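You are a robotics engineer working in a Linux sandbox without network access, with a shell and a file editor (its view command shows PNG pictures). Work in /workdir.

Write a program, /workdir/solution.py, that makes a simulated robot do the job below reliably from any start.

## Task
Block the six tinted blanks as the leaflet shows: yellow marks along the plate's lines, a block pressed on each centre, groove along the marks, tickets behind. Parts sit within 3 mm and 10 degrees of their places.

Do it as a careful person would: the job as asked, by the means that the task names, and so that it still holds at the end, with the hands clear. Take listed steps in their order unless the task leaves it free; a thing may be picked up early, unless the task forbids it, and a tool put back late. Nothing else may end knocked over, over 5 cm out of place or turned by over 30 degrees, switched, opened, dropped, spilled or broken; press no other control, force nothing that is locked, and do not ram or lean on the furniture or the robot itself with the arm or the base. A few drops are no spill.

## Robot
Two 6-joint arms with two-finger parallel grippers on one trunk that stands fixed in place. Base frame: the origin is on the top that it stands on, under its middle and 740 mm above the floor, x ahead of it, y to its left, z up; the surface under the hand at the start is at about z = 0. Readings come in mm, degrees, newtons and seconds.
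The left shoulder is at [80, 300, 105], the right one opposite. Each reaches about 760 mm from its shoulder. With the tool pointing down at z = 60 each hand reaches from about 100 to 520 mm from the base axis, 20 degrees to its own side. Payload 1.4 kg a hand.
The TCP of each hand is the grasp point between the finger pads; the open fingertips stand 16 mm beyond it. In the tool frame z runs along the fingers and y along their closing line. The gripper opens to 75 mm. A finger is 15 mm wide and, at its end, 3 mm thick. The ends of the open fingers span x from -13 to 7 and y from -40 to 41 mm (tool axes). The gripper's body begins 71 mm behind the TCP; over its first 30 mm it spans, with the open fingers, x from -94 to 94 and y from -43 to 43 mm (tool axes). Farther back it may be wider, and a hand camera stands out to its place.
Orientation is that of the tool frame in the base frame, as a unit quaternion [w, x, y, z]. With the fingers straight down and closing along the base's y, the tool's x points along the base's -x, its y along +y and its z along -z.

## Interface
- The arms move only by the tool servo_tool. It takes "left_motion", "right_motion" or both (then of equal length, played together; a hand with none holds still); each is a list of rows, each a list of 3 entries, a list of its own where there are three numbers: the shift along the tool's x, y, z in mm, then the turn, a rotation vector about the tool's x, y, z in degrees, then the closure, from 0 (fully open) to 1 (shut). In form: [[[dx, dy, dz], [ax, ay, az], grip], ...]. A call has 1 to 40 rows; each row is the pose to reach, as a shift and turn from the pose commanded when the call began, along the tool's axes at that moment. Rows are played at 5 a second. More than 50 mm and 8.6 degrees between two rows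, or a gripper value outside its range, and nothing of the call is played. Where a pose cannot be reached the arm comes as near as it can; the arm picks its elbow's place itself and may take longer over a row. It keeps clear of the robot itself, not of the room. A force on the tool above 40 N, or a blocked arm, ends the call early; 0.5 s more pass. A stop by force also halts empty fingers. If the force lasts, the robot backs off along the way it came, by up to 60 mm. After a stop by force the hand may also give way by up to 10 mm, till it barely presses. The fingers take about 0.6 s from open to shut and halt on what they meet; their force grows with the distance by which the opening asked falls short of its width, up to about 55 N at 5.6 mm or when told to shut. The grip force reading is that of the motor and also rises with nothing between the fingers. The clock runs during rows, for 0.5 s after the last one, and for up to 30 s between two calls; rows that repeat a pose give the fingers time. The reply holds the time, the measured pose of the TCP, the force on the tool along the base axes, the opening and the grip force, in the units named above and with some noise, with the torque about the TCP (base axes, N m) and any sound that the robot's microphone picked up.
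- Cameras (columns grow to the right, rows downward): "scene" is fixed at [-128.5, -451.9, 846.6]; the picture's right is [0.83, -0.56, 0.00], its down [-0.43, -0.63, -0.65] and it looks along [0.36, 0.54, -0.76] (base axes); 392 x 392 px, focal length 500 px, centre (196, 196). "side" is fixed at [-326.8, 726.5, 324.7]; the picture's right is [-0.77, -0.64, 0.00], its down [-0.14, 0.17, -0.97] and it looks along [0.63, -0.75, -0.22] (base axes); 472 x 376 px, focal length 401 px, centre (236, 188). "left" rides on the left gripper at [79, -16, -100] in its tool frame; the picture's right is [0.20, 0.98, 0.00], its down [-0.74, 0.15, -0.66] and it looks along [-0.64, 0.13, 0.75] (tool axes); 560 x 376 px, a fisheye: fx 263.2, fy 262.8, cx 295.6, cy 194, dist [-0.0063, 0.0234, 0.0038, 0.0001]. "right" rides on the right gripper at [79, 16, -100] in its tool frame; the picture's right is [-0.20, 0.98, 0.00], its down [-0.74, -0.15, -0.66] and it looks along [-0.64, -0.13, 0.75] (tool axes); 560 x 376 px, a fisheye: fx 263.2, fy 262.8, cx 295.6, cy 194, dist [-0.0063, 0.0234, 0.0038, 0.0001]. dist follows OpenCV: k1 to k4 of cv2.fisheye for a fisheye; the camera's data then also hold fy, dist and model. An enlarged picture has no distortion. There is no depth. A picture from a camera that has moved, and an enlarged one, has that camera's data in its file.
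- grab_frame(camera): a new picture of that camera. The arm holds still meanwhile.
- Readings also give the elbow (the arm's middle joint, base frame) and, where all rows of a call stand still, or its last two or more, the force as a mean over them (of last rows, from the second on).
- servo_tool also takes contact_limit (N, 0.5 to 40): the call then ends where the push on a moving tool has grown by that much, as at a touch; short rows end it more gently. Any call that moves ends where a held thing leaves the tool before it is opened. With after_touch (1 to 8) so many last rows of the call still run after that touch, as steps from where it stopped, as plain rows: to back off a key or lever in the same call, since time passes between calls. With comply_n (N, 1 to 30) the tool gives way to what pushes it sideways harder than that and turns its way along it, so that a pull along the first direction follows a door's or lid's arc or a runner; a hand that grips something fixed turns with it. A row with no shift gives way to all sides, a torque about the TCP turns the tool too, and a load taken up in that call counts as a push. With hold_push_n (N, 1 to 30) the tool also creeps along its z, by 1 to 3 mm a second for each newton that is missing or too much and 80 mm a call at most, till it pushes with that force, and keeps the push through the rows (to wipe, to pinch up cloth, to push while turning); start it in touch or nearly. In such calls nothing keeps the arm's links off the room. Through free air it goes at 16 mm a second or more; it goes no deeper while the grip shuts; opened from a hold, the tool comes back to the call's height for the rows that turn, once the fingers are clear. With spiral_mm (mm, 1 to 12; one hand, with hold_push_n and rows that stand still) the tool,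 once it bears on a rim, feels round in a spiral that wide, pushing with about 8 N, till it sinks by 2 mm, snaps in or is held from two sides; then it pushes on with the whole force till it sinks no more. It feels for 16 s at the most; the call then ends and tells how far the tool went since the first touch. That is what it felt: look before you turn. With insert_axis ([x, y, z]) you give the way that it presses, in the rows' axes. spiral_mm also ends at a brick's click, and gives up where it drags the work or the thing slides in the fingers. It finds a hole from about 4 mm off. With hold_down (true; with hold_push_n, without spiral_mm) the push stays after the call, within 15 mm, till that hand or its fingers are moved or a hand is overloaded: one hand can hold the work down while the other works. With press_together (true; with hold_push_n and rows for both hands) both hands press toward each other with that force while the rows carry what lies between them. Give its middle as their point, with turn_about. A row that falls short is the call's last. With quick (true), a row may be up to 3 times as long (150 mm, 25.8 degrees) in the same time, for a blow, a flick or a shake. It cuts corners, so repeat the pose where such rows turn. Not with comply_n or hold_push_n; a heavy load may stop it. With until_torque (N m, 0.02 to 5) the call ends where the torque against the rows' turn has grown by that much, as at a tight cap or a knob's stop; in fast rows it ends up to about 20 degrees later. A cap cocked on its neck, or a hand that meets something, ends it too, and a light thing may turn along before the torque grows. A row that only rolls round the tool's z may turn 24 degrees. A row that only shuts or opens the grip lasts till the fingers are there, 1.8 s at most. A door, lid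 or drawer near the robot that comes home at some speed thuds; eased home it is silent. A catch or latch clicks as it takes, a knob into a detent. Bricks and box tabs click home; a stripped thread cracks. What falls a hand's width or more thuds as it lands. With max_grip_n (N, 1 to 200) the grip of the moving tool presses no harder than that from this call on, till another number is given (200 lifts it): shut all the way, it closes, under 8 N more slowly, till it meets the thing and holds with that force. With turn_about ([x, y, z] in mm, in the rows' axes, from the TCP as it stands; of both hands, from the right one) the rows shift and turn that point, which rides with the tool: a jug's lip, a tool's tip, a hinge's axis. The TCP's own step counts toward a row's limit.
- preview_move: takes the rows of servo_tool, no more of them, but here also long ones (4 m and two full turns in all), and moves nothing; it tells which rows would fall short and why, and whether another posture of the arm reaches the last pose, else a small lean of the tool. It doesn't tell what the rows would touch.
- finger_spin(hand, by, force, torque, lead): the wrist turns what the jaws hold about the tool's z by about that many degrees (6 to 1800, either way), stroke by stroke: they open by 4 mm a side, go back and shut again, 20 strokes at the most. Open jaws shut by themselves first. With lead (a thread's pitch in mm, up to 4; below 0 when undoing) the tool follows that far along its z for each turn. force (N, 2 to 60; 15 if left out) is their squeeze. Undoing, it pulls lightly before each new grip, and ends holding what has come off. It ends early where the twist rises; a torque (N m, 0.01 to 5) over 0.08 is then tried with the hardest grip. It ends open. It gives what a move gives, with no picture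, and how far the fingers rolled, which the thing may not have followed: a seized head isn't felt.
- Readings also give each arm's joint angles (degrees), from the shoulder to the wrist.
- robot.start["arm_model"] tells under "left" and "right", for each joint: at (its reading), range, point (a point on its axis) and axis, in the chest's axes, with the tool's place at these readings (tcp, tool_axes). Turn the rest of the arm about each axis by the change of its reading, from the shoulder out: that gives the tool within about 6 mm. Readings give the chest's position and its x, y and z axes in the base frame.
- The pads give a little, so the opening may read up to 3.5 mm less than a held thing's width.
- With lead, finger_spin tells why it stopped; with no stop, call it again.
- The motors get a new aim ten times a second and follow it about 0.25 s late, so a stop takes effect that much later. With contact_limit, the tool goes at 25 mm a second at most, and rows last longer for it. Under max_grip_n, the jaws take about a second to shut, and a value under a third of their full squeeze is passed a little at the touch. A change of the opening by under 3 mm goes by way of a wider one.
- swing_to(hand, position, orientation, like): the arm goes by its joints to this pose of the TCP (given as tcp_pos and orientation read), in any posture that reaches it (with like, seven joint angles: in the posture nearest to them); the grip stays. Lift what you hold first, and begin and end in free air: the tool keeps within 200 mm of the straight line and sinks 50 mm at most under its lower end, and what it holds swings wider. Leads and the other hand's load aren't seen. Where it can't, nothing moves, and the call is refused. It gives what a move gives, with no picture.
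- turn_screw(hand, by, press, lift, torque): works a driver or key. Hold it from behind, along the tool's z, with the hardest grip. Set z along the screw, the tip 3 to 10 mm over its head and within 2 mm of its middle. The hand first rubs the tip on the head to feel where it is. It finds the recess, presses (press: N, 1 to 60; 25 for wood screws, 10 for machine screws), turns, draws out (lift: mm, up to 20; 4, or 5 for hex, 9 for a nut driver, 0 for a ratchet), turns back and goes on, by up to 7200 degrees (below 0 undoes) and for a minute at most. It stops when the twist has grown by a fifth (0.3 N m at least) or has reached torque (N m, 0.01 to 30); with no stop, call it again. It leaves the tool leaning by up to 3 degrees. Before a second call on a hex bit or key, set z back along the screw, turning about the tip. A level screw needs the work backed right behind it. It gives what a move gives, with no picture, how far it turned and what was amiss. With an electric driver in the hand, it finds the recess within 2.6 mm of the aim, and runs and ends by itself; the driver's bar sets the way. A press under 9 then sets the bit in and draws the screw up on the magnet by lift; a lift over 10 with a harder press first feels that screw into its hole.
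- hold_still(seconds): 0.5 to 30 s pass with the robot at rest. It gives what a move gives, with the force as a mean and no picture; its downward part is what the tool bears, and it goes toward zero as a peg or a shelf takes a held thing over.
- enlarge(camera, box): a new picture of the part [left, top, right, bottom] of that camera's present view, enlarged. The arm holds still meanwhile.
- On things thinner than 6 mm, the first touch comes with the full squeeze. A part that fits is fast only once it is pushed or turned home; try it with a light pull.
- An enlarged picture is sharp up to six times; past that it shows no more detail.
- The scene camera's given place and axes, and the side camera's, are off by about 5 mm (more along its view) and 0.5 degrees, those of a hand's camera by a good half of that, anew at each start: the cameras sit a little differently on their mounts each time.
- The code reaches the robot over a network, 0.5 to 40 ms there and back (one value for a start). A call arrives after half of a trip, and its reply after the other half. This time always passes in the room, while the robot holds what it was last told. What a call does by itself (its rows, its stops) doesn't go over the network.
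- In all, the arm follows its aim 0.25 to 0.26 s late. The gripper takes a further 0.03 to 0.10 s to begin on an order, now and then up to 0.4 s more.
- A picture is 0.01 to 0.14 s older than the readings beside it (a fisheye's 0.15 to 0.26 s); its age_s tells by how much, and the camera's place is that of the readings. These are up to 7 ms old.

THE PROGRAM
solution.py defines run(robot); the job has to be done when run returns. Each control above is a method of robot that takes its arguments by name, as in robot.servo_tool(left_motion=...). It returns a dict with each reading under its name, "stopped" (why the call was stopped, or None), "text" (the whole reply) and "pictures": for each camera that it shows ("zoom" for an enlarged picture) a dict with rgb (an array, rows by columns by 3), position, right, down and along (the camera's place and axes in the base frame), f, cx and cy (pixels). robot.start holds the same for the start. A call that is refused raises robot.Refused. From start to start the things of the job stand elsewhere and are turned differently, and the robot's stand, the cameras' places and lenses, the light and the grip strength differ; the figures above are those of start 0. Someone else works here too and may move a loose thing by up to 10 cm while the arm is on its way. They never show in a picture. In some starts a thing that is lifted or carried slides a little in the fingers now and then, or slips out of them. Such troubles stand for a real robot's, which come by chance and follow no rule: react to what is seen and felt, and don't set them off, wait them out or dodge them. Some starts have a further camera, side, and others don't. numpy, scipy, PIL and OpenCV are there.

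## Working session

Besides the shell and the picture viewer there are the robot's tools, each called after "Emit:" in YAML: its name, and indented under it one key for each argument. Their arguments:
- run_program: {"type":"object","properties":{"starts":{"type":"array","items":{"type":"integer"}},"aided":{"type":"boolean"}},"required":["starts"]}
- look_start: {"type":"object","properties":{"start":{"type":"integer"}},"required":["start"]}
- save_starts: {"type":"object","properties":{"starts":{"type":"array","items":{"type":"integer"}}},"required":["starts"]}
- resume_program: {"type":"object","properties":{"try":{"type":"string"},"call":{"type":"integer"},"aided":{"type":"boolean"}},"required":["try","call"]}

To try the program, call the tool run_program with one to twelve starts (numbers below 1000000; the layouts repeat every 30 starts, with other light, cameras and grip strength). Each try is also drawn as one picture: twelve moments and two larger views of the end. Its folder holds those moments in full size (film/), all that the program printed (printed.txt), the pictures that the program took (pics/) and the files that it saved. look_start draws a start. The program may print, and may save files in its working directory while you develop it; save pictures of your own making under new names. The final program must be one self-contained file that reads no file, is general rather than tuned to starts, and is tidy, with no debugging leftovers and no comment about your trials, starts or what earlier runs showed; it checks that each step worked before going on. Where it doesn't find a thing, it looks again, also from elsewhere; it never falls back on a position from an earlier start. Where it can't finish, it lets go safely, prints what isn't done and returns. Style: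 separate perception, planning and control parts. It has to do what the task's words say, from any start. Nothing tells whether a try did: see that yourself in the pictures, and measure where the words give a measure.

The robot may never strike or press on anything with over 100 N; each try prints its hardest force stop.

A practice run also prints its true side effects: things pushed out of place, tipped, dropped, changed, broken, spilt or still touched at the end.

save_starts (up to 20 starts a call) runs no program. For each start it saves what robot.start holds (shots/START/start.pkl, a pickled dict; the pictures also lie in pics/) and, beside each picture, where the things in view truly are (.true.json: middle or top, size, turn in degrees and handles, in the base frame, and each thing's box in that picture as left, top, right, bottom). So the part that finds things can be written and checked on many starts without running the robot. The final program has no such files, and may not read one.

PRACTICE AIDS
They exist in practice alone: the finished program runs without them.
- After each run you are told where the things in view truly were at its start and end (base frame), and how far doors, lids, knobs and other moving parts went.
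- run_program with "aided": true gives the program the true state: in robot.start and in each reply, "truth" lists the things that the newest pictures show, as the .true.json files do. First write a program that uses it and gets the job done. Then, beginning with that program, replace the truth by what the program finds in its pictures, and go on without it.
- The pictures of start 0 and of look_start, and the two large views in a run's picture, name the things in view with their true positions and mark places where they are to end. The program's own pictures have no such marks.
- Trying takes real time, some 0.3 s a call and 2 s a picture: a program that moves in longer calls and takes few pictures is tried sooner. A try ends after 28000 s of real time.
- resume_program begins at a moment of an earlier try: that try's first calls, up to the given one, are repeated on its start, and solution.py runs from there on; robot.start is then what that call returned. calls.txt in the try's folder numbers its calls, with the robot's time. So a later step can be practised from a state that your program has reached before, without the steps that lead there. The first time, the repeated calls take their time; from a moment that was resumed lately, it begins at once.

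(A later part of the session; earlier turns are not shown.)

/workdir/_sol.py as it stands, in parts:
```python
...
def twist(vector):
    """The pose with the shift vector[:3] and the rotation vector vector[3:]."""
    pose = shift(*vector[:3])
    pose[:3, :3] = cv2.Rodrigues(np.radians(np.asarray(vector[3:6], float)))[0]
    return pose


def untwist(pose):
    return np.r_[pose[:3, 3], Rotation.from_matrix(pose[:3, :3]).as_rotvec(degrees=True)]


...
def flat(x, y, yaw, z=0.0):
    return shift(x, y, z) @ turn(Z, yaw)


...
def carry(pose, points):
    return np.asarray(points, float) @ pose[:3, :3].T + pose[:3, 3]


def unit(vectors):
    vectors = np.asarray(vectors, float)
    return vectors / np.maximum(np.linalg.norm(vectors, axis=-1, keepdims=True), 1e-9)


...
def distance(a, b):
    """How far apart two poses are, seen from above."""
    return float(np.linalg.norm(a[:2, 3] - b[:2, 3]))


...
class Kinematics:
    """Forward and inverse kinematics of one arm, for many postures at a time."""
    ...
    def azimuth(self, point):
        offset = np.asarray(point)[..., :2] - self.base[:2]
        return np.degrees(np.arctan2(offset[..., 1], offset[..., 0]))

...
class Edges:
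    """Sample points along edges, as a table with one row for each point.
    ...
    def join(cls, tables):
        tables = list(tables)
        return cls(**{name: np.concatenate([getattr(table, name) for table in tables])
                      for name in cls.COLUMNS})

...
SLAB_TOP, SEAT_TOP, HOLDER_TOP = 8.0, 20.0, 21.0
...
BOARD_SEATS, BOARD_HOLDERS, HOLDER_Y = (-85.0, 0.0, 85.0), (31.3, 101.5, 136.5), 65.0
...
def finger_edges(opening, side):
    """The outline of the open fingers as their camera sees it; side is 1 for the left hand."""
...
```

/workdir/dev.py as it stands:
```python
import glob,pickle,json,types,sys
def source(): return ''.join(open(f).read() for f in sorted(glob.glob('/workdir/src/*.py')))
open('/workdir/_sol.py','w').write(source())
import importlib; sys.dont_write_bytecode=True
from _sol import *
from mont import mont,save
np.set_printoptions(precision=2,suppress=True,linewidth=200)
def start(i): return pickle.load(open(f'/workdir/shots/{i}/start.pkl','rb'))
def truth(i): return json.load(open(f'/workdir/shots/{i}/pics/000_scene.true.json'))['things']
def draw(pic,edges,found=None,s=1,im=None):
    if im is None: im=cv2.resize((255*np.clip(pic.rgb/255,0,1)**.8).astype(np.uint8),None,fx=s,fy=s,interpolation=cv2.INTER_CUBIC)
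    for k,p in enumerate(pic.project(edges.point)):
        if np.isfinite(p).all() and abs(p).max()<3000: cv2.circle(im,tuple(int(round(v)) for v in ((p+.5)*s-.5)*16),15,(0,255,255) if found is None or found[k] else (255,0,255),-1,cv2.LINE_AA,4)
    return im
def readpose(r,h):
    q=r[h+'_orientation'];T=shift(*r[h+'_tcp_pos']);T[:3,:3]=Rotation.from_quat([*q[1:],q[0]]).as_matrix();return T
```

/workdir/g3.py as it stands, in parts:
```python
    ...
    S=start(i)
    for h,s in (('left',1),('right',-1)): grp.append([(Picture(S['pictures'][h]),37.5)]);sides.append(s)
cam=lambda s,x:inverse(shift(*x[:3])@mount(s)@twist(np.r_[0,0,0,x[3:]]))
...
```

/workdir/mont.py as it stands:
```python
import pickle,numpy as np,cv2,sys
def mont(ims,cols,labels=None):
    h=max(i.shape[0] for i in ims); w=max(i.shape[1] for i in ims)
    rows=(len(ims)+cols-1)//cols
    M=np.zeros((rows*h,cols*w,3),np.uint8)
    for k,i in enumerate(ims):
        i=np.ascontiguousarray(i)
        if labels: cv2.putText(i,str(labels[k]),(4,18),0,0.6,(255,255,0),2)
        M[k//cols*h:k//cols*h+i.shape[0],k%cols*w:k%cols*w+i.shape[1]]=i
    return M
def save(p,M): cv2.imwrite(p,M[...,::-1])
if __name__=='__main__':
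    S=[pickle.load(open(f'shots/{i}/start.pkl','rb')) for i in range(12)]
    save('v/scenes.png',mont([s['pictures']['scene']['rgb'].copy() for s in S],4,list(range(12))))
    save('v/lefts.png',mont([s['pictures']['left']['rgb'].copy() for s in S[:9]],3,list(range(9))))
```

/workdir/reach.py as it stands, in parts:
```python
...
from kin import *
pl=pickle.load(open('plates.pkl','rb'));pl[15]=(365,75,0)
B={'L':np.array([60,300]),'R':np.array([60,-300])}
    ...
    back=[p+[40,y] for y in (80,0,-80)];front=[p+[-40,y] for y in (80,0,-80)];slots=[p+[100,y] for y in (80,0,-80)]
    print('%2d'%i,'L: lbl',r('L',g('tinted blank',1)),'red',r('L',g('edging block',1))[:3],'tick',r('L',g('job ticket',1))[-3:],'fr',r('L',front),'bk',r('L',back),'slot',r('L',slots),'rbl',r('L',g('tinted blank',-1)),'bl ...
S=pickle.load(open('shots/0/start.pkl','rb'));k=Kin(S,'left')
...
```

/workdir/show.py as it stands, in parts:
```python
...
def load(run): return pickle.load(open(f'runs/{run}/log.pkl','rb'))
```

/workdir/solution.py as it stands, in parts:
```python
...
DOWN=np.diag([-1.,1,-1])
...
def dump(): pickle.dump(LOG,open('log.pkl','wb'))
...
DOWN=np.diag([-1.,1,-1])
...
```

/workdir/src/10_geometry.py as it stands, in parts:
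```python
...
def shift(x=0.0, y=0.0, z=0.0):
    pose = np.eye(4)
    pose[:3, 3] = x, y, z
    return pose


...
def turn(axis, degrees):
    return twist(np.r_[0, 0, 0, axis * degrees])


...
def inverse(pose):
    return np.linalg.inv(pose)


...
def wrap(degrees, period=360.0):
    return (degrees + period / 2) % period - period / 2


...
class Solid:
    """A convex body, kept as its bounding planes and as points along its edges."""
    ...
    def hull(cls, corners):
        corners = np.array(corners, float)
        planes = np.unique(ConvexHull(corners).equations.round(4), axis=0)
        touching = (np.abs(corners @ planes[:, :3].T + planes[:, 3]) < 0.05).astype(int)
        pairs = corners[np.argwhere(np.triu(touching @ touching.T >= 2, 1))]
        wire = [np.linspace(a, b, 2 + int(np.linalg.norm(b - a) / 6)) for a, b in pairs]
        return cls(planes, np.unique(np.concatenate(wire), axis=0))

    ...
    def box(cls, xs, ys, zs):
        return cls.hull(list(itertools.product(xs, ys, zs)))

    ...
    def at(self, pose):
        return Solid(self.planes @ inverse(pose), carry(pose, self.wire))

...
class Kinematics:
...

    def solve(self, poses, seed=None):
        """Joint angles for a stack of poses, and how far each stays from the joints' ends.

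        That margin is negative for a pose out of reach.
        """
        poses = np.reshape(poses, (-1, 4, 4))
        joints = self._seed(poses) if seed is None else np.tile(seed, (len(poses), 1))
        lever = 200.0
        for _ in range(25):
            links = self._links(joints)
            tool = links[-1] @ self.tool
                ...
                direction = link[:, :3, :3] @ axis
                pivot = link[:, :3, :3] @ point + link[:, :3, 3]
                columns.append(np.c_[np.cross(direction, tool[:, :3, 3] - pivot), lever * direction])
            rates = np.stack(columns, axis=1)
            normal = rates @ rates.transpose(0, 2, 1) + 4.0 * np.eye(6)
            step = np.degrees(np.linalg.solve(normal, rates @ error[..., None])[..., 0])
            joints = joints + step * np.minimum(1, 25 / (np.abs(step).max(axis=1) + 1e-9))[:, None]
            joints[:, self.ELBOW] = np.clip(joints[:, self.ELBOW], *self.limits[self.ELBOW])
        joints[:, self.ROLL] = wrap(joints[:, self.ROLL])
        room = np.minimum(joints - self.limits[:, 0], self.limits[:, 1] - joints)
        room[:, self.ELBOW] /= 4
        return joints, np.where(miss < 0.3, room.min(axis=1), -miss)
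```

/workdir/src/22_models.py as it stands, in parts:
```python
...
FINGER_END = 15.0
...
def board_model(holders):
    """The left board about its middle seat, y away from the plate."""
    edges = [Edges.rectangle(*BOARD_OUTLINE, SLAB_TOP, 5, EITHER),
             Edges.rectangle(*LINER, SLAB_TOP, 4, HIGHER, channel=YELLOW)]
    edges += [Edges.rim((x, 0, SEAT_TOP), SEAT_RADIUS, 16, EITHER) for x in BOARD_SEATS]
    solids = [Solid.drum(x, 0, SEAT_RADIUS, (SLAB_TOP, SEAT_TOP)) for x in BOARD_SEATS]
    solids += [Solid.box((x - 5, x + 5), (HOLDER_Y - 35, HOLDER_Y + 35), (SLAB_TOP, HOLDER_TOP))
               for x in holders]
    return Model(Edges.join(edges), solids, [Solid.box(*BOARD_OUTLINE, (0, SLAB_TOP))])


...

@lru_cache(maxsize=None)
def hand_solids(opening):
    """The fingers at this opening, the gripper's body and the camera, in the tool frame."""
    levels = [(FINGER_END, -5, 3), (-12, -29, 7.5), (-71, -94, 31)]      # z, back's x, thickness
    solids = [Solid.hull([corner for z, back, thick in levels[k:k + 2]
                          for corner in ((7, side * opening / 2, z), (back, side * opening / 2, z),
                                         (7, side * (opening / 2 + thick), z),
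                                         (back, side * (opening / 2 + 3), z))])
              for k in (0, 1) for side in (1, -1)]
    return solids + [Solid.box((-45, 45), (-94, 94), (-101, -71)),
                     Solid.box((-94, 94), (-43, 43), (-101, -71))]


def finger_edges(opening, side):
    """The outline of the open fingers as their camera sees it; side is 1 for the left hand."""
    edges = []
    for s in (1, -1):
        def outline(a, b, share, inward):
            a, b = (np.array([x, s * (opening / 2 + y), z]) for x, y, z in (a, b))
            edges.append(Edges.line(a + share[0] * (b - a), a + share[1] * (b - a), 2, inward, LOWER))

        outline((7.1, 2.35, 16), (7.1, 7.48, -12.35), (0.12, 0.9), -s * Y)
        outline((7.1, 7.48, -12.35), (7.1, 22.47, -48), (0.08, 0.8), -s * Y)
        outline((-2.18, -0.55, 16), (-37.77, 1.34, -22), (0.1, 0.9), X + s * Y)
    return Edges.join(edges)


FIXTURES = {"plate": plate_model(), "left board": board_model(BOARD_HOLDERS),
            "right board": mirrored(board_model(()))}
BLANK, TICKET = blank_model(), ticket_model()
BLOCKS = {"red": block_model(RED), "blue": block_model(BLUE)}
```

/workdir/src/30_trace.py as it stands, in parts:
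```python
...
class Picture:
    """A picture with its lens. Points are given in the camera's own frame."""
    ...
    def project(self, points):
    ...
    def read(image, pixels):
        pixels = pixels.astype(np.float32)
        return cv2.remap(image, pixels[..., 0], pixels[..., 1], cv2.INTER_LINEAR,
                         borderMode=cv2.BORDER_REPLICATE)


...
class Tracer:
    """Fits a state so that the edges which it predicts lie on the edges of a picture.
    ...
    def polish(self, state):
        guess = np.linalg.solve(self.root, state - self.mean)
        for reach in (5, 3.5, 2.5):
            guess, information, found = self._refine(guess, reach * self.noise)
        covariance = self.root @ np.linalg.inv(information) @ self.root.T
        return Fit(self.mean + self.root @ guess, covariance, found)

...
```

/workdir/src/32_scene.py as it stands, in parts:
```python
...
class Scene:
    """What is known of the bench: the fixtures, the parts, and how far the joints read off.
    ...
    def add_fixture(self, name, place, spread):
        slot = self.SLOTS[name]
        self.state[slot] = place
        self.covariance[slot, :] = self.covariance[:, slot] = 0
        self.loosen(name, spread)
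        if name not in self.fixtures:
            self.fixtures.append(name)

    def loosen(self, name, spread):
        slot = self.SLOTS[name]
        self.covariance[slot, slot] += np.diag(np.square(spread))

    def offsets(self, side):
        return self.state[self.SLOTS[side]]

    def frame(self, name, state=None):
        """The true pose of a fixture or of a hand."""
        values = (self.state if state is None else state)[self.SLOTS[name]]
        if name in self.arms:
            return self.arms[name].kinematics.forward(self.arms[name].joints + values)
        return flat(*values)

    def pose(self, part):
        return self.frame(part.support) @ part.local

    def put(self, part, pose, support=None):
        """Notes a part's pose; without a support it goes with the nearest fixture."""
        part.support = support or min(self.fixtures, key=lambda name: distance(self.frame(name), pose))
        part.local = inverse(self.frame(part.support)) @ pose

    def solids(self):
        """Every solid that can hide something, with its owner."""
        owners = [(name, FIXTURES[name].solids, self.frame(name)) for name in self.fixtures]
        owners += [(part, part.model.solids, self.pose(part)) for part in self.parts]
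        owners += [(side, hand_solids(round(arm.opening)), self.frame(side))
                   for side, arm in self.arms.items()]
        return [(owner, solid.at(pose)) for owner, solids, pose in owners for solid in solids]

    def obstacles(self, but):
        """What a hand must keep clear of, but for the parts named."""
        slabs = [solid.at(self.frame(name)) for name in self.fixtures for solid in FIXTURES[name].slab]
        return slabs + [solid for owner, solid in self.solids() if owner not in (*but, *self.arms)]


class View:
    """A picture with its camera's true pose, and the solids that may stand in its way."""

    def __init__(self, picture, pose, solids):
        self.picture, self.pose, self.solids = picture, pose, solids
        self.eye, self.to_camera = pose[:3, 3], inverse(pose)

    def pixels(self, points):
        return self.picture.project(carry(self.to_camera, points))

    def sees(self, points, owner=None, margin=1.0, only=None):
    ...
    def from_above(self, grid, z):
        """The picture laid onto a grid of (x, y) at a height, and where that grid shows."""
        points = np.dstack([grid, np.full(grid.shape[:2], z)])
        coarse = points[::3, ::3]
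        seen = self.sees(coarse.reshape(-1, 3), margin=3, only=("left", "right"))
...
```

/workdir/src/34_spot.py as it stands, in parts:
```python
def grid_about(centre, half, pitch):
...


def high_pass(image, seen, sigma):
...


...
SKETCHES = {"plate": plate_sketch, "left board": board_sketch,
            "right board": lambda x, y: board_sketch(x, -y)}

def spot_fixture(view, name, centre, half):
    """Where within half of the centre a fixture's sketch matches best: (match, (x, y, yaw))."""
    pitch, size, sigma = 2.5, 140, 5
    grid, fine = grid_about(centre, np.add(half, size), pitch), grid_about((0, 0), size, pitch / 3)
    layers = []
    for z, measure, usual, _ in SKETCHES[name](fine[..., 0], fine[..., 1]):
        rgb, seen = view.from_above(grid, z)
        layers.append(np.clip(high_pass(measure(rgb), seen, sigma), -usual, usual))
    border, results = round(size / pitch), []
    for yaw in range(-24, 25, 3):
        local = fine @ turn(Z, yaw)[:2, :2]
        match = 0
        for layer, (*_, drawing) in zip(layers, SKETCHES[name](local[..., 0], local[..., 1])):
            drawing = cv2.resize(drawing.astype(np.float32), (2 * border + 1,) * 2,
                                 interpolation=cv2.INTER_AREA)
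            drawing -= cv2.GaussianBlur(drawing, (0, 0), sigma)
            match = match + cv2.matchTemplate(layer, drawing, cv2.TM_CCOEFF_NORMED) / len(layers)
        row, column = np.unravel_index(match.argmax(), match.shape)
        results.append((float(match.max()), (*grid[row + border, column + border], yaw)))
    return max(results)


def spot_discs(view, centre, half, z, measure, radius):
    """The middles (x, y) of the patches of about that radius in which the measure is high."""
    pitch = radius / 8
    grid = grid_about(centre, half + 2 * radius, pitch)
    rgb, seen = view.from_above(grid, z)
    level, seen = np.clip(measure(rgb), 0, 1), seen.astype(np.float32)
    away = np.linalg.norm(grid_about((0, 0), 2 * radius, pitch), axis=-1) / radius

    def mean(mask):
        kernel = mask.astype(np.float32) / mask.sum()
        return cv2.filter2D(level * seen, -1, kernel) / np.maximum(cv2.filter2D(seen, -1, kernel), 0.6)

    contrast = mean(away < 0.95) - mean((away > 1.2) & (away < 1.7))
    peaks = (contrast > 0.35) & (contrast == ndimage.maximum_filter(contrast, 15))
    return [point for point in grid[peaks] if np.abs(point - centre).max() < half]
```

```bash
cd /workdir && python3 - <<'E'
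s=open('src/22_models.py').read()
a=s.index("@lru_cache(maxsize=None)\ndef hand_solids");b=s.index("def finger_edges")
s=s[:a]+'''@lru_cache(maxsize=None)
def hand_solids(opening):
    """The fingers at this opening and the gripper's body, in the tool frame."""
    levels = [(FINGER_END, -5, 3), (-12, -29, 7.5), (-71, -85, 31)]      # z, back's x, thickness
    fingers = [Solid.hull([(x, side * (opening / 2 + y), z) for z, back, thick in levels[k:k + 2]
                           for x, y in ((7, 0), (7, thick), (back, 0), (back, 3))])
               for k in (0, 1) for side in (1, -1)]
    return fingers + [Solid.box((-94, 10), (-94, 94), (-101, -71))]


'''+s[b:]
s=s.replace('BLANK, TICKET =','CAMERA_BRACKET = Solid.box((10, 94), (-43, 43), (-125, -71))\nBLANK, TICKET =')
open('src/22_models.py','w').write(s)

s=open('src/10_geometry.py').read()
s=s.replace('''    def solve(self, poses, seed=None):
        """Joint angles for a stack of poses, and how far each stays from the joints' ends.
''','''    def solve(self, poses, offsets=0.0, seed=None):
        """Joint readings for a stack of poses, and how far each stays from the joints' ends.
''').replace('''        joints[:, self.ROLL] = wrap(joints[:, self.ROLL])
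        room''','''        joints = joints - offsets
        joints[:, self.ROLL] = wrap(joints[:, self.ROLL])
        room''')
open('src/10_geometry.py','w').write(s)

s=open('src/32_scene.py').read()
a=s.index("    def pose(self, part):");b=s.index("    def put(")
s=s[:a]+'''    def pose(self, part, state=None):
        return self.frame(part.support, state) @ part.local

'''+s[b:]
a=s.index("    def solids(self):");b=s.index("    def obstacles")
s=s[:a]+'''    def solids(self, state=None):
        """Every solid that can hide something, with its owner."""
        owners = [(name, FIXTURES[name].solids, self.frame(name, state)) for name in self.fixtures]
        owners += [(part, part.model.solids, self.pose(part, state)) for part in self.parts]
        owners += [(side, hand_solids(round(arm.opening)), self.frame(side, state))
                   for side, arm in self.arms.items()]
        return [(owner, solid.at(pose)) for owner, solids, pose in owners for solid in solids]

'''+s[b:]
s=s.replace('''

class View:''','''
    def view(self, arm, picture, state=None):
        return View(picture, self.frame(arm.side, state) @ arm.mount, self.solids(state))

    def align(self, arm, picture):
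        """Corrects the estimate by a hand camera's picture, if the fixtures can be traced in it."""
        def place(state):
            to_camera = inverse(self.frame(arm.side, state) @ arm.mount)
            return Edges.join(edges.at(to_camera @ self.frame(name, state))
                              for name, edges in visible.items())

        state = self.state
        for again in (False, True):
            view = self.view(arm, picture, state)
            visible = {name: view.visible(FIXTURES[name], self.frame(name, state), name, margin=2)
                       for name in self.fixtures}
            if sum(map(len, visible.values())) < 30:
                return False
            tracer = Tracer(picture, place, self.state, self.covariance)
            fit = tracer.polish(state) if again else tracer.fit()
            state = fit.state
        if fit.share < 0.5:
            return False
        self.state, self.covariance = fit.state, (fit.covariance + fit.covariance.T) / 2
        return True


class View:''')
open('src/32_scene.py','w').write(s)

s=open('src/34_spot.py').read()
a=s.index("def spot_fixture(");b=s.index("def spot_discs")
s=s[:a]+'''BENCH = (330.0, 200.0), (300.0, 600.0)        # middle and half size of the area searched
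PITCH = 2.5


def match_sketch(view, name, grid):
    """For each point of the grid, how well a fixture's sketch matches there, and at which yaw."""
    border, sigma = 56, 5
    fine = grid_about((0, 0), border * PITCH, PITCH / 3)
    layers = []
    for z, measure, usual, _ in SKETCHES[name](fine[..., 0], fine[..., 1]):
        rgb, seen = view.from_above(grid, z)
        layer = np.clip(high_pass(measure(rgb), seen, sigma) / usual, -1, 1)
        layers.append(np.pad(layer, border))
    yaws, matches = np.arange(-24, 25, 3), []
    for yaw in yaws:
        local = fine @ turn(Z, yaw)[:2, :2]
        match = 0
        for layer, (*_, drawing) in zip(layers, SKETCHES[name](local[..., 0], local[..., 1])):
            drawing = cv2.resize(drawing.astype(np.float32), (2 * border + 1,) * 2,
                                 interpolation=cv2.INTER_AREA)
            drawing -= cv2.GaussianBlur(drawing, (0, 0), sigma)
            match = match + cv2.matchTemplate(layer, drawing, cv2.TM_CCOEFF_NORMED) / len(layers)
        matches.append(match)
    return np.max(matches, axis=0), yaws[np.argmax(matches, axis=0)]


def spot_fixtures(view):
    """The best match of the plate with a board on either side: {name: (match, (x, y, yaw))}."""
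    grid = grid_about(*BENCH, PITCH)
    maps = {name: match_sketch(view, name, grid) for name in SKETCHES}
    window, beside = np.array([300.0, 150.0]), {"left board": (-30, 200), "right board": (-30, -200)}
    total = maps["plate"][0].copy()
    for name, offset in beside.items():
        nearby = ndimage.maximum_filter(maps[name][0], (window / PITCH).astype(int))
        total += ndimage.shift(nearby, -np.divide(offset, PITCH), order=0)
    cells = {"plate": np.unravel_index(total.argmax(), total.shape)}
    for name, offset in beside.items():
        near = (np.abs(grid - grid[cells["plate"]] - offset) <= window / 2).all(axis=-1)
        cells[name] = np.unravel_index((maps[name][0] * near).argmax(), total.shape)
    return {name: (float(maps[name][0][cell]), (*grid[cell], maps[name][1][cell]))
            for name, cell in cells.items()}


'''+s[b:]
open('src/34_spot.py','w').write(s)
E
cat > t3.py <<'E'
from dev import *
import time
P=pickle.load(open('plates.pkl','rb'))
for i in range(30):
    S=start(i);p=Picture(S['pictures']['scene']);v=View(p,p.pose,[]);t=time.time()
    r=spot_fixtures(v);m,pl=r['plate'];o=[round(m,2),np.round(np.subtract(pl,P[i]))]
    c=np.array([t['centre'][:2] for t in truth(i) if t['name']=='tinted blank'])
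    for n,s in(('left board',1),('right board',-1)):
        m2,b=r[n];o+=[round(m2,2),np.round(np.subtract(b[:2],c[(c[:,1]-pl[1])*s>0].mean(0)))]
    if i in(1,3,15,24,26,19,12,28) or min(o[::2])<.27: print(i,*o,round(time.time()-t,1))
E
python3 t3.py 2>&1 | tail -32
```

```text
1 0.27 [-2.  0.  0.] 0.28 [2. 6.] 0.35 [-2.  9.] 1.3
3 0.19 [-2.  0.  0.] 0.41 [ 8. -8.] 0.34 [ 12. -13.] 1.2
12 0.32 [0. 0. 0.] 0.3 [ 4. -8.] 0.37 [-0. -6.] 1.2
15 0.22 [ -32. -430.    0.] 0.42 [-1.  3.] 0.28 [-4.  2.] 1.3
19 0.27 [0. 0. 0.] 0.39 [-6. -2.] 0.35 [-6. -6.] 1.3
24 0.16 [0. 0. 0.] 0.34 [-6.  1.] 0.38 [-7.  2.] 1.0
26 0.3 [-70.   0.   0.] 0.34 [4. 7.] 0.42 [ 5. 12.] 1.0
28 0.31 [0. 0. 0.] 0.36 [ 18. -17.] 0.41 [ 18. -18.] 1.1
```

```bash
cd /workdir && df -h . | tail -1; ls runs/008_start2/pics | head -8; cat runs/008_start2/pics/$(ls runs/008_start2/pics | grep json | sed -n 6p) | head -c 500; echo; head -5 runs/008_start2/calls.txt | cut -c1-250; du -sh runs/008_start2/pics; python3 -c "
import pickle,numpy as np
r=pickle.load(open('runs/009_start2/rec.pkl','rb'));print(r[3][2])"
```

```text
/dev/vda        252G  1.7G   80G   3% /
000_left.json
000_left.png
000_right.json
000_right.png
000_scene.json
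000_scene.png
000_side.json
000_side.png
{"position": [284.2, -231.9, 162.4], "right": [-0.9806, 0.1593, 0.115], "down": [0.1505, 0.2327, 0.9609], "along": [0.1263, 0.9594, -0.252], "f": 263.2, "cx": 295.6, "cy": 194.0, "fy": 262.8, "dist": [-0.0063, 0.0234, 0.0038, 0.0001], "model": "fisheye", "age_s": 0.204}
1 2.6 s servo_tool
2 5.9 s servo_tool
3 6.7 s servo_tool
4 8.6 s servo_tool
5 9.6 s servo_tool
6.6M	runs/008_start2/pics
{'stopped': None, 'text': "time: 8.7\nleft_tcp_pos: [314.8, 188.6, 58.5]\nleft_orientation: [-0.004, -0.006, 1.0, 0.011]\nleft_contact_force: [-1.1, 0.8, 0.1]\nleft_torque: [-0.06, 0.01, 0.0]\nleft_grip_width: 75.0\nleft_gripper_force: 0.0\nleft_joint angles: [20.9, 12.9, 0.0, 105.6, 62.4, 91.1, 21.6]\nleft_elbow: [134.2, 272.0, 362.1]\nright_tcp_pos: [398.5, -295.4, 120.9]\nright_orientation: [-0.01, 0.003, 1.0, 0.004]\nright_contact_force: [0.1, -0.1, -0.2]\nright_torque: [0.03, -0.01, -0.03]\nright_grip_width: 75.0\nright_gripper_force: 0.1\nright_joint angles: [0.4, 26.0, 0.0, 73.7, 81.4, 89.5, 0.7]\nright_elbow: [196.0, -299.0, 342.0]\nleft joints allow a turn about the tool's z of: [150.0, -100.0]\nchest position: [0.0, 0.1, 105.1]\nchest axes: [[1.0, 0.0, 0.0], [0.0, 1.0, 0.0], [0.0, 0.0, 1.0]]", 'time': 8.7, 'left_tcp_pos': [314.8, 188.6, 58.5], 'left_orientation': [-0.004, -0.006, 1.0, 0.011], 'left_contact_force': [-1.1, 0.8, 0.1], 'left_torque': [-0.06, 0.01, 0.0], 'left_grip_width': 75.0, 'left_gripper_force': 0.0, 'left_joint angles': [20.9, 12.9, 0.0, 105.6, 62.4, 91.1, 21.6], 'left_elbow': [134.2, 272.0, 362.1], 'right_tcp_pos': [398.5, -295.4, 120.9], 'right_orientation': [-0.01, 0.003, 1.0, 0.004], 'right_contact_force': [0.1, -0.1, -0.2], 'right_torque': [0.03, -0.01, -0.03], 'right_grip_width': 75.0, 'right_gripper_force': 0.1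, 'right_joint angles': [0.4, 26.0, 0.0, 73.7, 81.4, 89.5, 0.7], 'right_elbow': [196.0, -299.0, 342.0], "left joints allow a turn about the tool's z of": [150.0, -100.0], 'chest position': [0.0, 0.1, 105.1], 'chest axes': [[1.0, 0.0, 0.0], [0.0, 1.0, 0.0], [0.0, 0.0, 1.0]]}
```

```bash
cd /workdir && cat > src/50_control.py <<'E'


# ======================================================================================
# Control
# ======================================================================================

class Setback(Exception):
    """A step did not work; the job decides whether to try it again."""


def reported_pose(reply, side):
    pose = shift(*reply[f"{side}_tcp_pos"])
    pose[:3, :3] = Rotation.from_quat(np.roll(reply[f"{side}_orientation"], -1)).as_matrix()
    return pose


class Arm:
    """One arm. Poses are true ones: the scene's joint offsets turn them into readings."""

    FRICTION = np.array([0.3, 0.5, 0.42, 0.5, 0.5, 0.42])   # degrees that a joint trails its aim
    FULL_OPENING = 75.0

    def __init__(self, robot, side, scene):
        self.robot, self.side, self.scene = robot, side, scene
        self.sign = 1 if side == "left" else -1
        self.kinematics = Kinematics(robot.start, side)
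        self.mount = (inverse(reported_pose(robot.start, side))
                      @ Picture(robot.start["pictures"][side]).pose)
        self.calibrated = False
        self.lag, self.closure, self.joints = np.zeros(6), 0.0, None
        self.note(robot.start)
        scene.arms[side] = self

    @property
    def pose(self):
        return self.scene.frame(self.side)

    @property
    def load(self):
        return next((part for part in self.scene.parts if part.support == self.side), None)

    def note(self, reply):
        """Takes in a reply's readings."""
        angles = np.array(reply[f"{self.side}_joint angles"])[Kinematics.JOINTS]
        before = self.joints
        self.joints = self.kinematics.solve(reported_pose(reply, self.side), seed=angles)[0][0]
        self.opening = reply[f"{self.side}_grip_width"]
        self.force = np.array(reply[f"{self.side}_contact_force"])
        if before is not None:
            moved = np.abs(self.joints - before).max()
            self.scene.loosen(self.side, np.full(6, min(0.12, moved) + min(0.7, 0.015 * moved)))

    def solve(self, poses):
        return self.kinematics.solve(poses, self.scene.offsets(self.side))

    def follow(self, postures, pace=1.0, **options):
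        """Moves the joints through the postures, aiming past each by the friction's lag.

        Gives the reason if the robot stopped on the way.
        """
        forward = self.kinematics.forward
        aims, here, lag = [self.joints + self.lag], self.joints, self.lag
        for posture in postures:
            lag = np.where(np.abs(posture - here) > 0.12, np.sign(posture - here) * self.FRICTION, lag)
            step = untwist(inverse(forward(here)) @ forward(posture))
            turned = max(np.linalg.norm(step[3:]), np.abs(posture - here).max())
            count = 1 + int(max(np.linalg.norm(step[:3]) / 32, turned / 6.5) / pace)
            aims += list(np.linspace(here, posture, count + 1)[1:] + lag)
            here = posture
        aims.append(aims[-1])
        poses, before, stopped = forward(np.array(aims)), self.joints, None
        for first in range(0, len(poses) - 1, 22):
            rows = [inverse(poses[first]) @ pose for pose in poses[first + 1:first + 23]]
            stopped = self.play(rows, **options)
            if stopped:
                break
        small = np.abs(here - before) < 1.0
        slack = np.clip(aims[-1] - self.joints, -1.4 * self.FRICTION, 1.4 * self.FRICTION)
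        self.lag = np.zeros(6) if stopped else np.where(small & (np.abs(here - before).max() < 8), slack, lag)
        return stopped

    def play(self, steps, **options):
        rows = [[step[:3].tolist(), step[3:].tolist(), self.closure] for step in map(untwist, steps)]
        reply = self.robot.servo_tool(**{f"{self.side}_motion": rows}, **options)
        self.note(reply)
        return reply["stopped"]

    def grip(self, opening, **options):
        self.closure = float(np.clip(1 - opening / self.FULL_OPENING, 0, 1))
        self.play([np.eye(4)] * 2, **options)

    def move(self, pose, **options):
        """Goes straight to a pose nearby."""
        here = self.pose
        step = untwist(inverse(here) @ pose)
        shares = np.linspace(0, 1, 2 + int(np.linalg.norm(step[:3]) / 25))[1:]
        return self.follow(self.solve([here @ twist(share * step) for share in shares])[0], **options)

    def travel(self, pose):
        """Goes up, across over everything on the bench, and down to a pose."""
        if self.follow(route(self, pose)):
            raise Setback(f"the {self.side} arm was stopped on its way")
E
cat > src/40_plan.py <<'E'


# ======================================================================================
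# Planning
# ======================================================================================

JOINT_ROOM = 3.0          # degrees to keep from the joints' ends


def upright(point, heading, lean):
    """A hand at a point, fingers down, then leaning by so much toward a heading."""
    return shift(*point) @ turn(Z, heading) @ turn(Y, -lean) @ DOWN


def raised(arm, pose, height):
    """The posture over a pose at a height, leaning outward as far as the reach demands."""
    x, y, _ = pose[:3, 3]
    sideways = turn(Z, arm.kinematics.azimuth((x, y)))[:3, 1]
    options = [shift(x, y, height) @ turn(sideways, -lean) @ shift(*-pose[:3, 3]) @ pose
               for lean in range(0, 46, 2)]
    postures, room = arm.solve(options)
    return postures[np.argmax(np.minimum(room, JOINT_ROOM - 1))]


def route(arm, goal):
    """Postures from where the arm is to a pose, by way of a height that clears the bench."""
    start, load = arm.pose, arm.load
    safe = 135.0 if load and load.kind == "ticket" else 100.0
    if distance(start, goal) < 12 and np.linalg.norm(untwist(inverse(start) @ goal)[3:]) < 10:
        safe = max(start[2, 3], goal[2, 3])

    def column(pose):
        heights = np.linspace(pose[2, 3], max(safe, pose[2, 3]), 2 + int(max(0, safe - pose[2, 3]) / 20))
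        return [raised(arm, pose, height) for height in heights]

    up, down = column(start)[1:], column(goal)[::-1]
    across = np.linspace(up[-1], down[0], 2 + int(np.abs(down[0] - up[-1]).max() / 12))[1:-1]
    poses = arm.kinematics.forward(across + arm.scene.offsets(arm.side))
    across = [posture if pose[2, 3] > safe - 3 else raised(arm, pose, safe)
              for posture, pose in zip(across, poses)]
    return up + across + down


def viewpoint(arm, point, away, swing=0.0):
    """A pose from which the camera sees a point clear of the fingers, or None."""
    heading = arm.kinematics.azimuth(point) + swing
    sight = arm.mount[:3, 3] + away * unit([-0.3, 0.08 * arm.sign, 1])
    poses = [upright(point, heading, lean) @ shift(*-sight) for lean in range(0, 41, 4)]
    room = arm.solve(poses)[1]
    return next((pose for pose, free in zip(poses, room) if free > JOINT_ROOM and pose[2, 3] > 95), None)


def parking(arm):
    heading = 50.0 * arm.sign
    return upright((*arm.kinematics.base[:2], 0) + turn(Z, heading)[:3, :3] @ (190, 0, 150), heading, 0)
E
cat > src/36_eyes.py <<'E'


class Eyes:
    """Takes the pictures and keeps the scene up to date with them."""

    def __init__(self, robot, scene):
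        self.robot, self.scene = robot, scene

    def fixed_view(self, camera):
        picture = Picture(self.robot.grab_frame(camera=camera)["pictures"][camera])
        return View(picture, picture.pose, [])

    def grab(self, arm):
        reply = self.robot.grab_frame(camera=arm.side)
        arm.note(reply)
        return Picture(reply["pictures"][arm.side])

    def zoom(self, view, arm, points):
        """A closer view of these points, taken from where the view was."""
        wide, pixels = view.picture, view.pixels(points)
        size = np.array([wide.width, wide.height])
        half = np.clip(np.ptp(pixels, axis=0).max() / 2 + 16, 45, size.min() / 2)
        middle = np.clip((pixels.min(axis=0) + pixels.max(axis=0)) / 2, half, size - half)
        box = np.r_[middle - half, middle + half].round().astype(int).tolist()
        close = Picture(self.robot.enlarge(camera=arm.side, box=box)["pictures"]["zoom"], wide.white)
        return View(close, view.pose @ inverse(wide.pose) @ close.pose, view.solids)

    def calibrate(self, arm, picture):
        """Finds how the camera sits on its hand, by the outline of the open fingers."""
        def mount(state):
            return shift(*state[:3]) @ arm.mount @ twist(np.r_[0, 0, 0, state[3:]])

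        edges = finger_edges(arm.opening, arm.sign)
        close = self.zoom(View(picture, arm.mount, []), arm, edges.point).picture
        fit = Tracer(close, lambda state: edges.at(inverse(mount(state))), np.zeros(6),
                     np.diag(np.square([3.5] * 3 + [0.3] * 3))).fit()
        if fit.share > 0.7:
            arm.mount, arm.calibrated = mount(fit.state), True
E
python3 - <<'E'
s=open('/workdir/src/32_scene.py').read()
s=s.replace('''    def align(self, arm, picture):''','''    def anchor(self, name, place, arm, picture):
        """Adds a fixture just spotted: it is sure where in the picture, less so on the bench."""
        def pixels(state):
            pose = inverse(self.frame(arm.side, state) @ arm.mount) @ self.frame(name, state)
            return picture.project(carry(pose, corners)).ravel()

        corners = [(x, y, SLAB_TOP) for x in (-60, 60) for y in (-60, 60)]
        self.add_fixture(name, place, (30, 30, 8))
        rates = np.array([pixels(self.state + 0.01 * step) - pixels(self.state)
                          for step in np.eye(len(self.state))]) / 0.01
        self.covariance = np.linalg.inv(np.linalg.inv(self.covariance) + rates @ rates.T / 5.0 ** 2)

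    def align(self, arm, picture):''')
open('/workdir/src/32_scene.py','w').write(s)
s=open('/workdir/src/34_spot.py').read()
s=s.replace('''def spot_fixtures(view):''','''def spot_fixture(view, name, centre):
    """The best match of one fixture near a point: (match, (x, y, yaw))."""
    grid = grid_about(centre, 240, PITCH)
    match, yaw = match_sketch(view, name, grid)
    cell = np.unravel_index((match * (np.abs(grid - centre).max(axis=-1) < 120)).argmax(), match.shape)
    return float(match[cell]), (*grid[cell], yaw[cell])


def spot_fixtures(view):''')
open('/workdir/src/34_spot.py','w').write(s)
E
cat > devwrap.py <<'E'


# ---- development wrapper
import pickle as _pk, traceback as _tb, time as _tm
class _Rec:
    def __init__(s, robot):
        s._r=robot; s.start=robot.start; s.Refused=robot.Refused; s.calls=[]; s.notes=[]
    def __getattr__(s, name):
        f=getattr(s._r,name)
        def g(**kw):
            try: r=f(**kw)
            except s.Refused as e:
                s.calls.append((name,kw,('refused',str(e)))); raise
            s.calls.append((name,kw,r)); return r
        return g
_run=run
def run(robot):
    np.set_printoptions(precision=2,suppress=True,linewidth=200)
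    rec=_Rec(robot)
    try: _run(rec)
    except Exception: print(_tb.format_exc()[-1200:])
    def pack(r):
        if not isinstance(r,dict): return r
        r=dict(r)
        if r.get('pictures'): r['pictures']={k:{**p,'rgb':cv2.imencode('.png',np.asarray(p['rgb']))[1]} for k,p in r['pictures'].items()}
        return r
    _pk.dump((pack(robot.start),[(n,k,pack(r)) for n,k,r in rec.calls]),open('rec.pkl','wb'))
E
cat > build.sh <<'E'
#!/bin/bash
cd /workdir; cat src/*.py $1 devwrap.py > solution.py; python3 -c "import ast;ast.parse(open('solution.py').read())"
E
chmod +x build.sh
cat >> dev.py <<'E'
def rec(run):
    d=sorted(glob.glob(f'/workdir/runs/*{run}*') if isinstance(run,str) else glob.glob(f'/workdir/runs/*_start{run}'))[-1]
    S,C=pickle.load(open(d+'/rec.pkl','rb'))
    for r in [S]+[c[2] for c in C]:
        if isinstance(r,dict):
            for p in (r.get('pictures') or {}).values(): p['rgb']=cv2.imdecode(p['rgb'],1)
    return S,C
class End(BaseException): pass
class Replay:
    class Refused(Exception): pass
    def __init__(s,run): s.start,s.C=rec(run);s.i=0
    def __getattr__(s,name):
        def g(**kw):
            if s.i>=len(s.C) or s.C[s.i][0]!=name: raise End(s.i,name)
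            s.i+=1;r=s.C[s.i-1][2]
            if isinstance(r,tuple): raise s.Refused(r[1])
            return r
        return g
E
cat > x1.py <<'E'


def run(robot, hook=None):
    scene=Scene(); arms={s:Arm(robot,s,scene) for s in ("left","right")}; eyes=Eyes(robot,scene)
    rough=spot_fixtures(eyes.fixed_view("scene"))
    arms["right"].travel(parking(arms["right"]))
    for name,(m,place) in rough.items():
        point=np.r_[place[:2],SLAB_TOP] if name=="plate" else carry(flat(*place),(0,35 if name[0]=='l' else -35,SLAB_TOP))
        arm=arms["left"]
        if name=="right board" and point[1]<-60:
            arm.travel(parking(arm)); arm=arms["right"]
        for away in (300,220):
            goal=viewpoint(arm,point,away)
            arm.travel(goal); pic=eyes.grab(arm)
            if not arm.calibrated: eyes.calibrate(arm,pic)
            m2=0
            if name not in scene.fixtures:
                m2,p2=spot_fixture(scene.view(arm,pic),name,place[:2]); scene.anchor(name,p2,arm,pic)
            ok=scene.align(arm,pic)
            if hook: hook(scene,arm,pic,name,m2,ok)
            if away==220:
                for p in ([(x,0,24) for x in BOARD_SEATS[:2]]+[(-55,77*(1 if name[0]=='l' else -1),16),(100,65,30)] if name!='plate' else []):
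                    eyes.zoom(scene.view(arm,pic),arm,carry(scene.frame(name),np.add(p,[(-30,-30,0),(30,30,0),(30,-30,0),(-30,30,0)])))
            print(name[0],round(m2,2),int(ok),end='; ')
E
./build.sh x1.py
```

```text
(no output)
```

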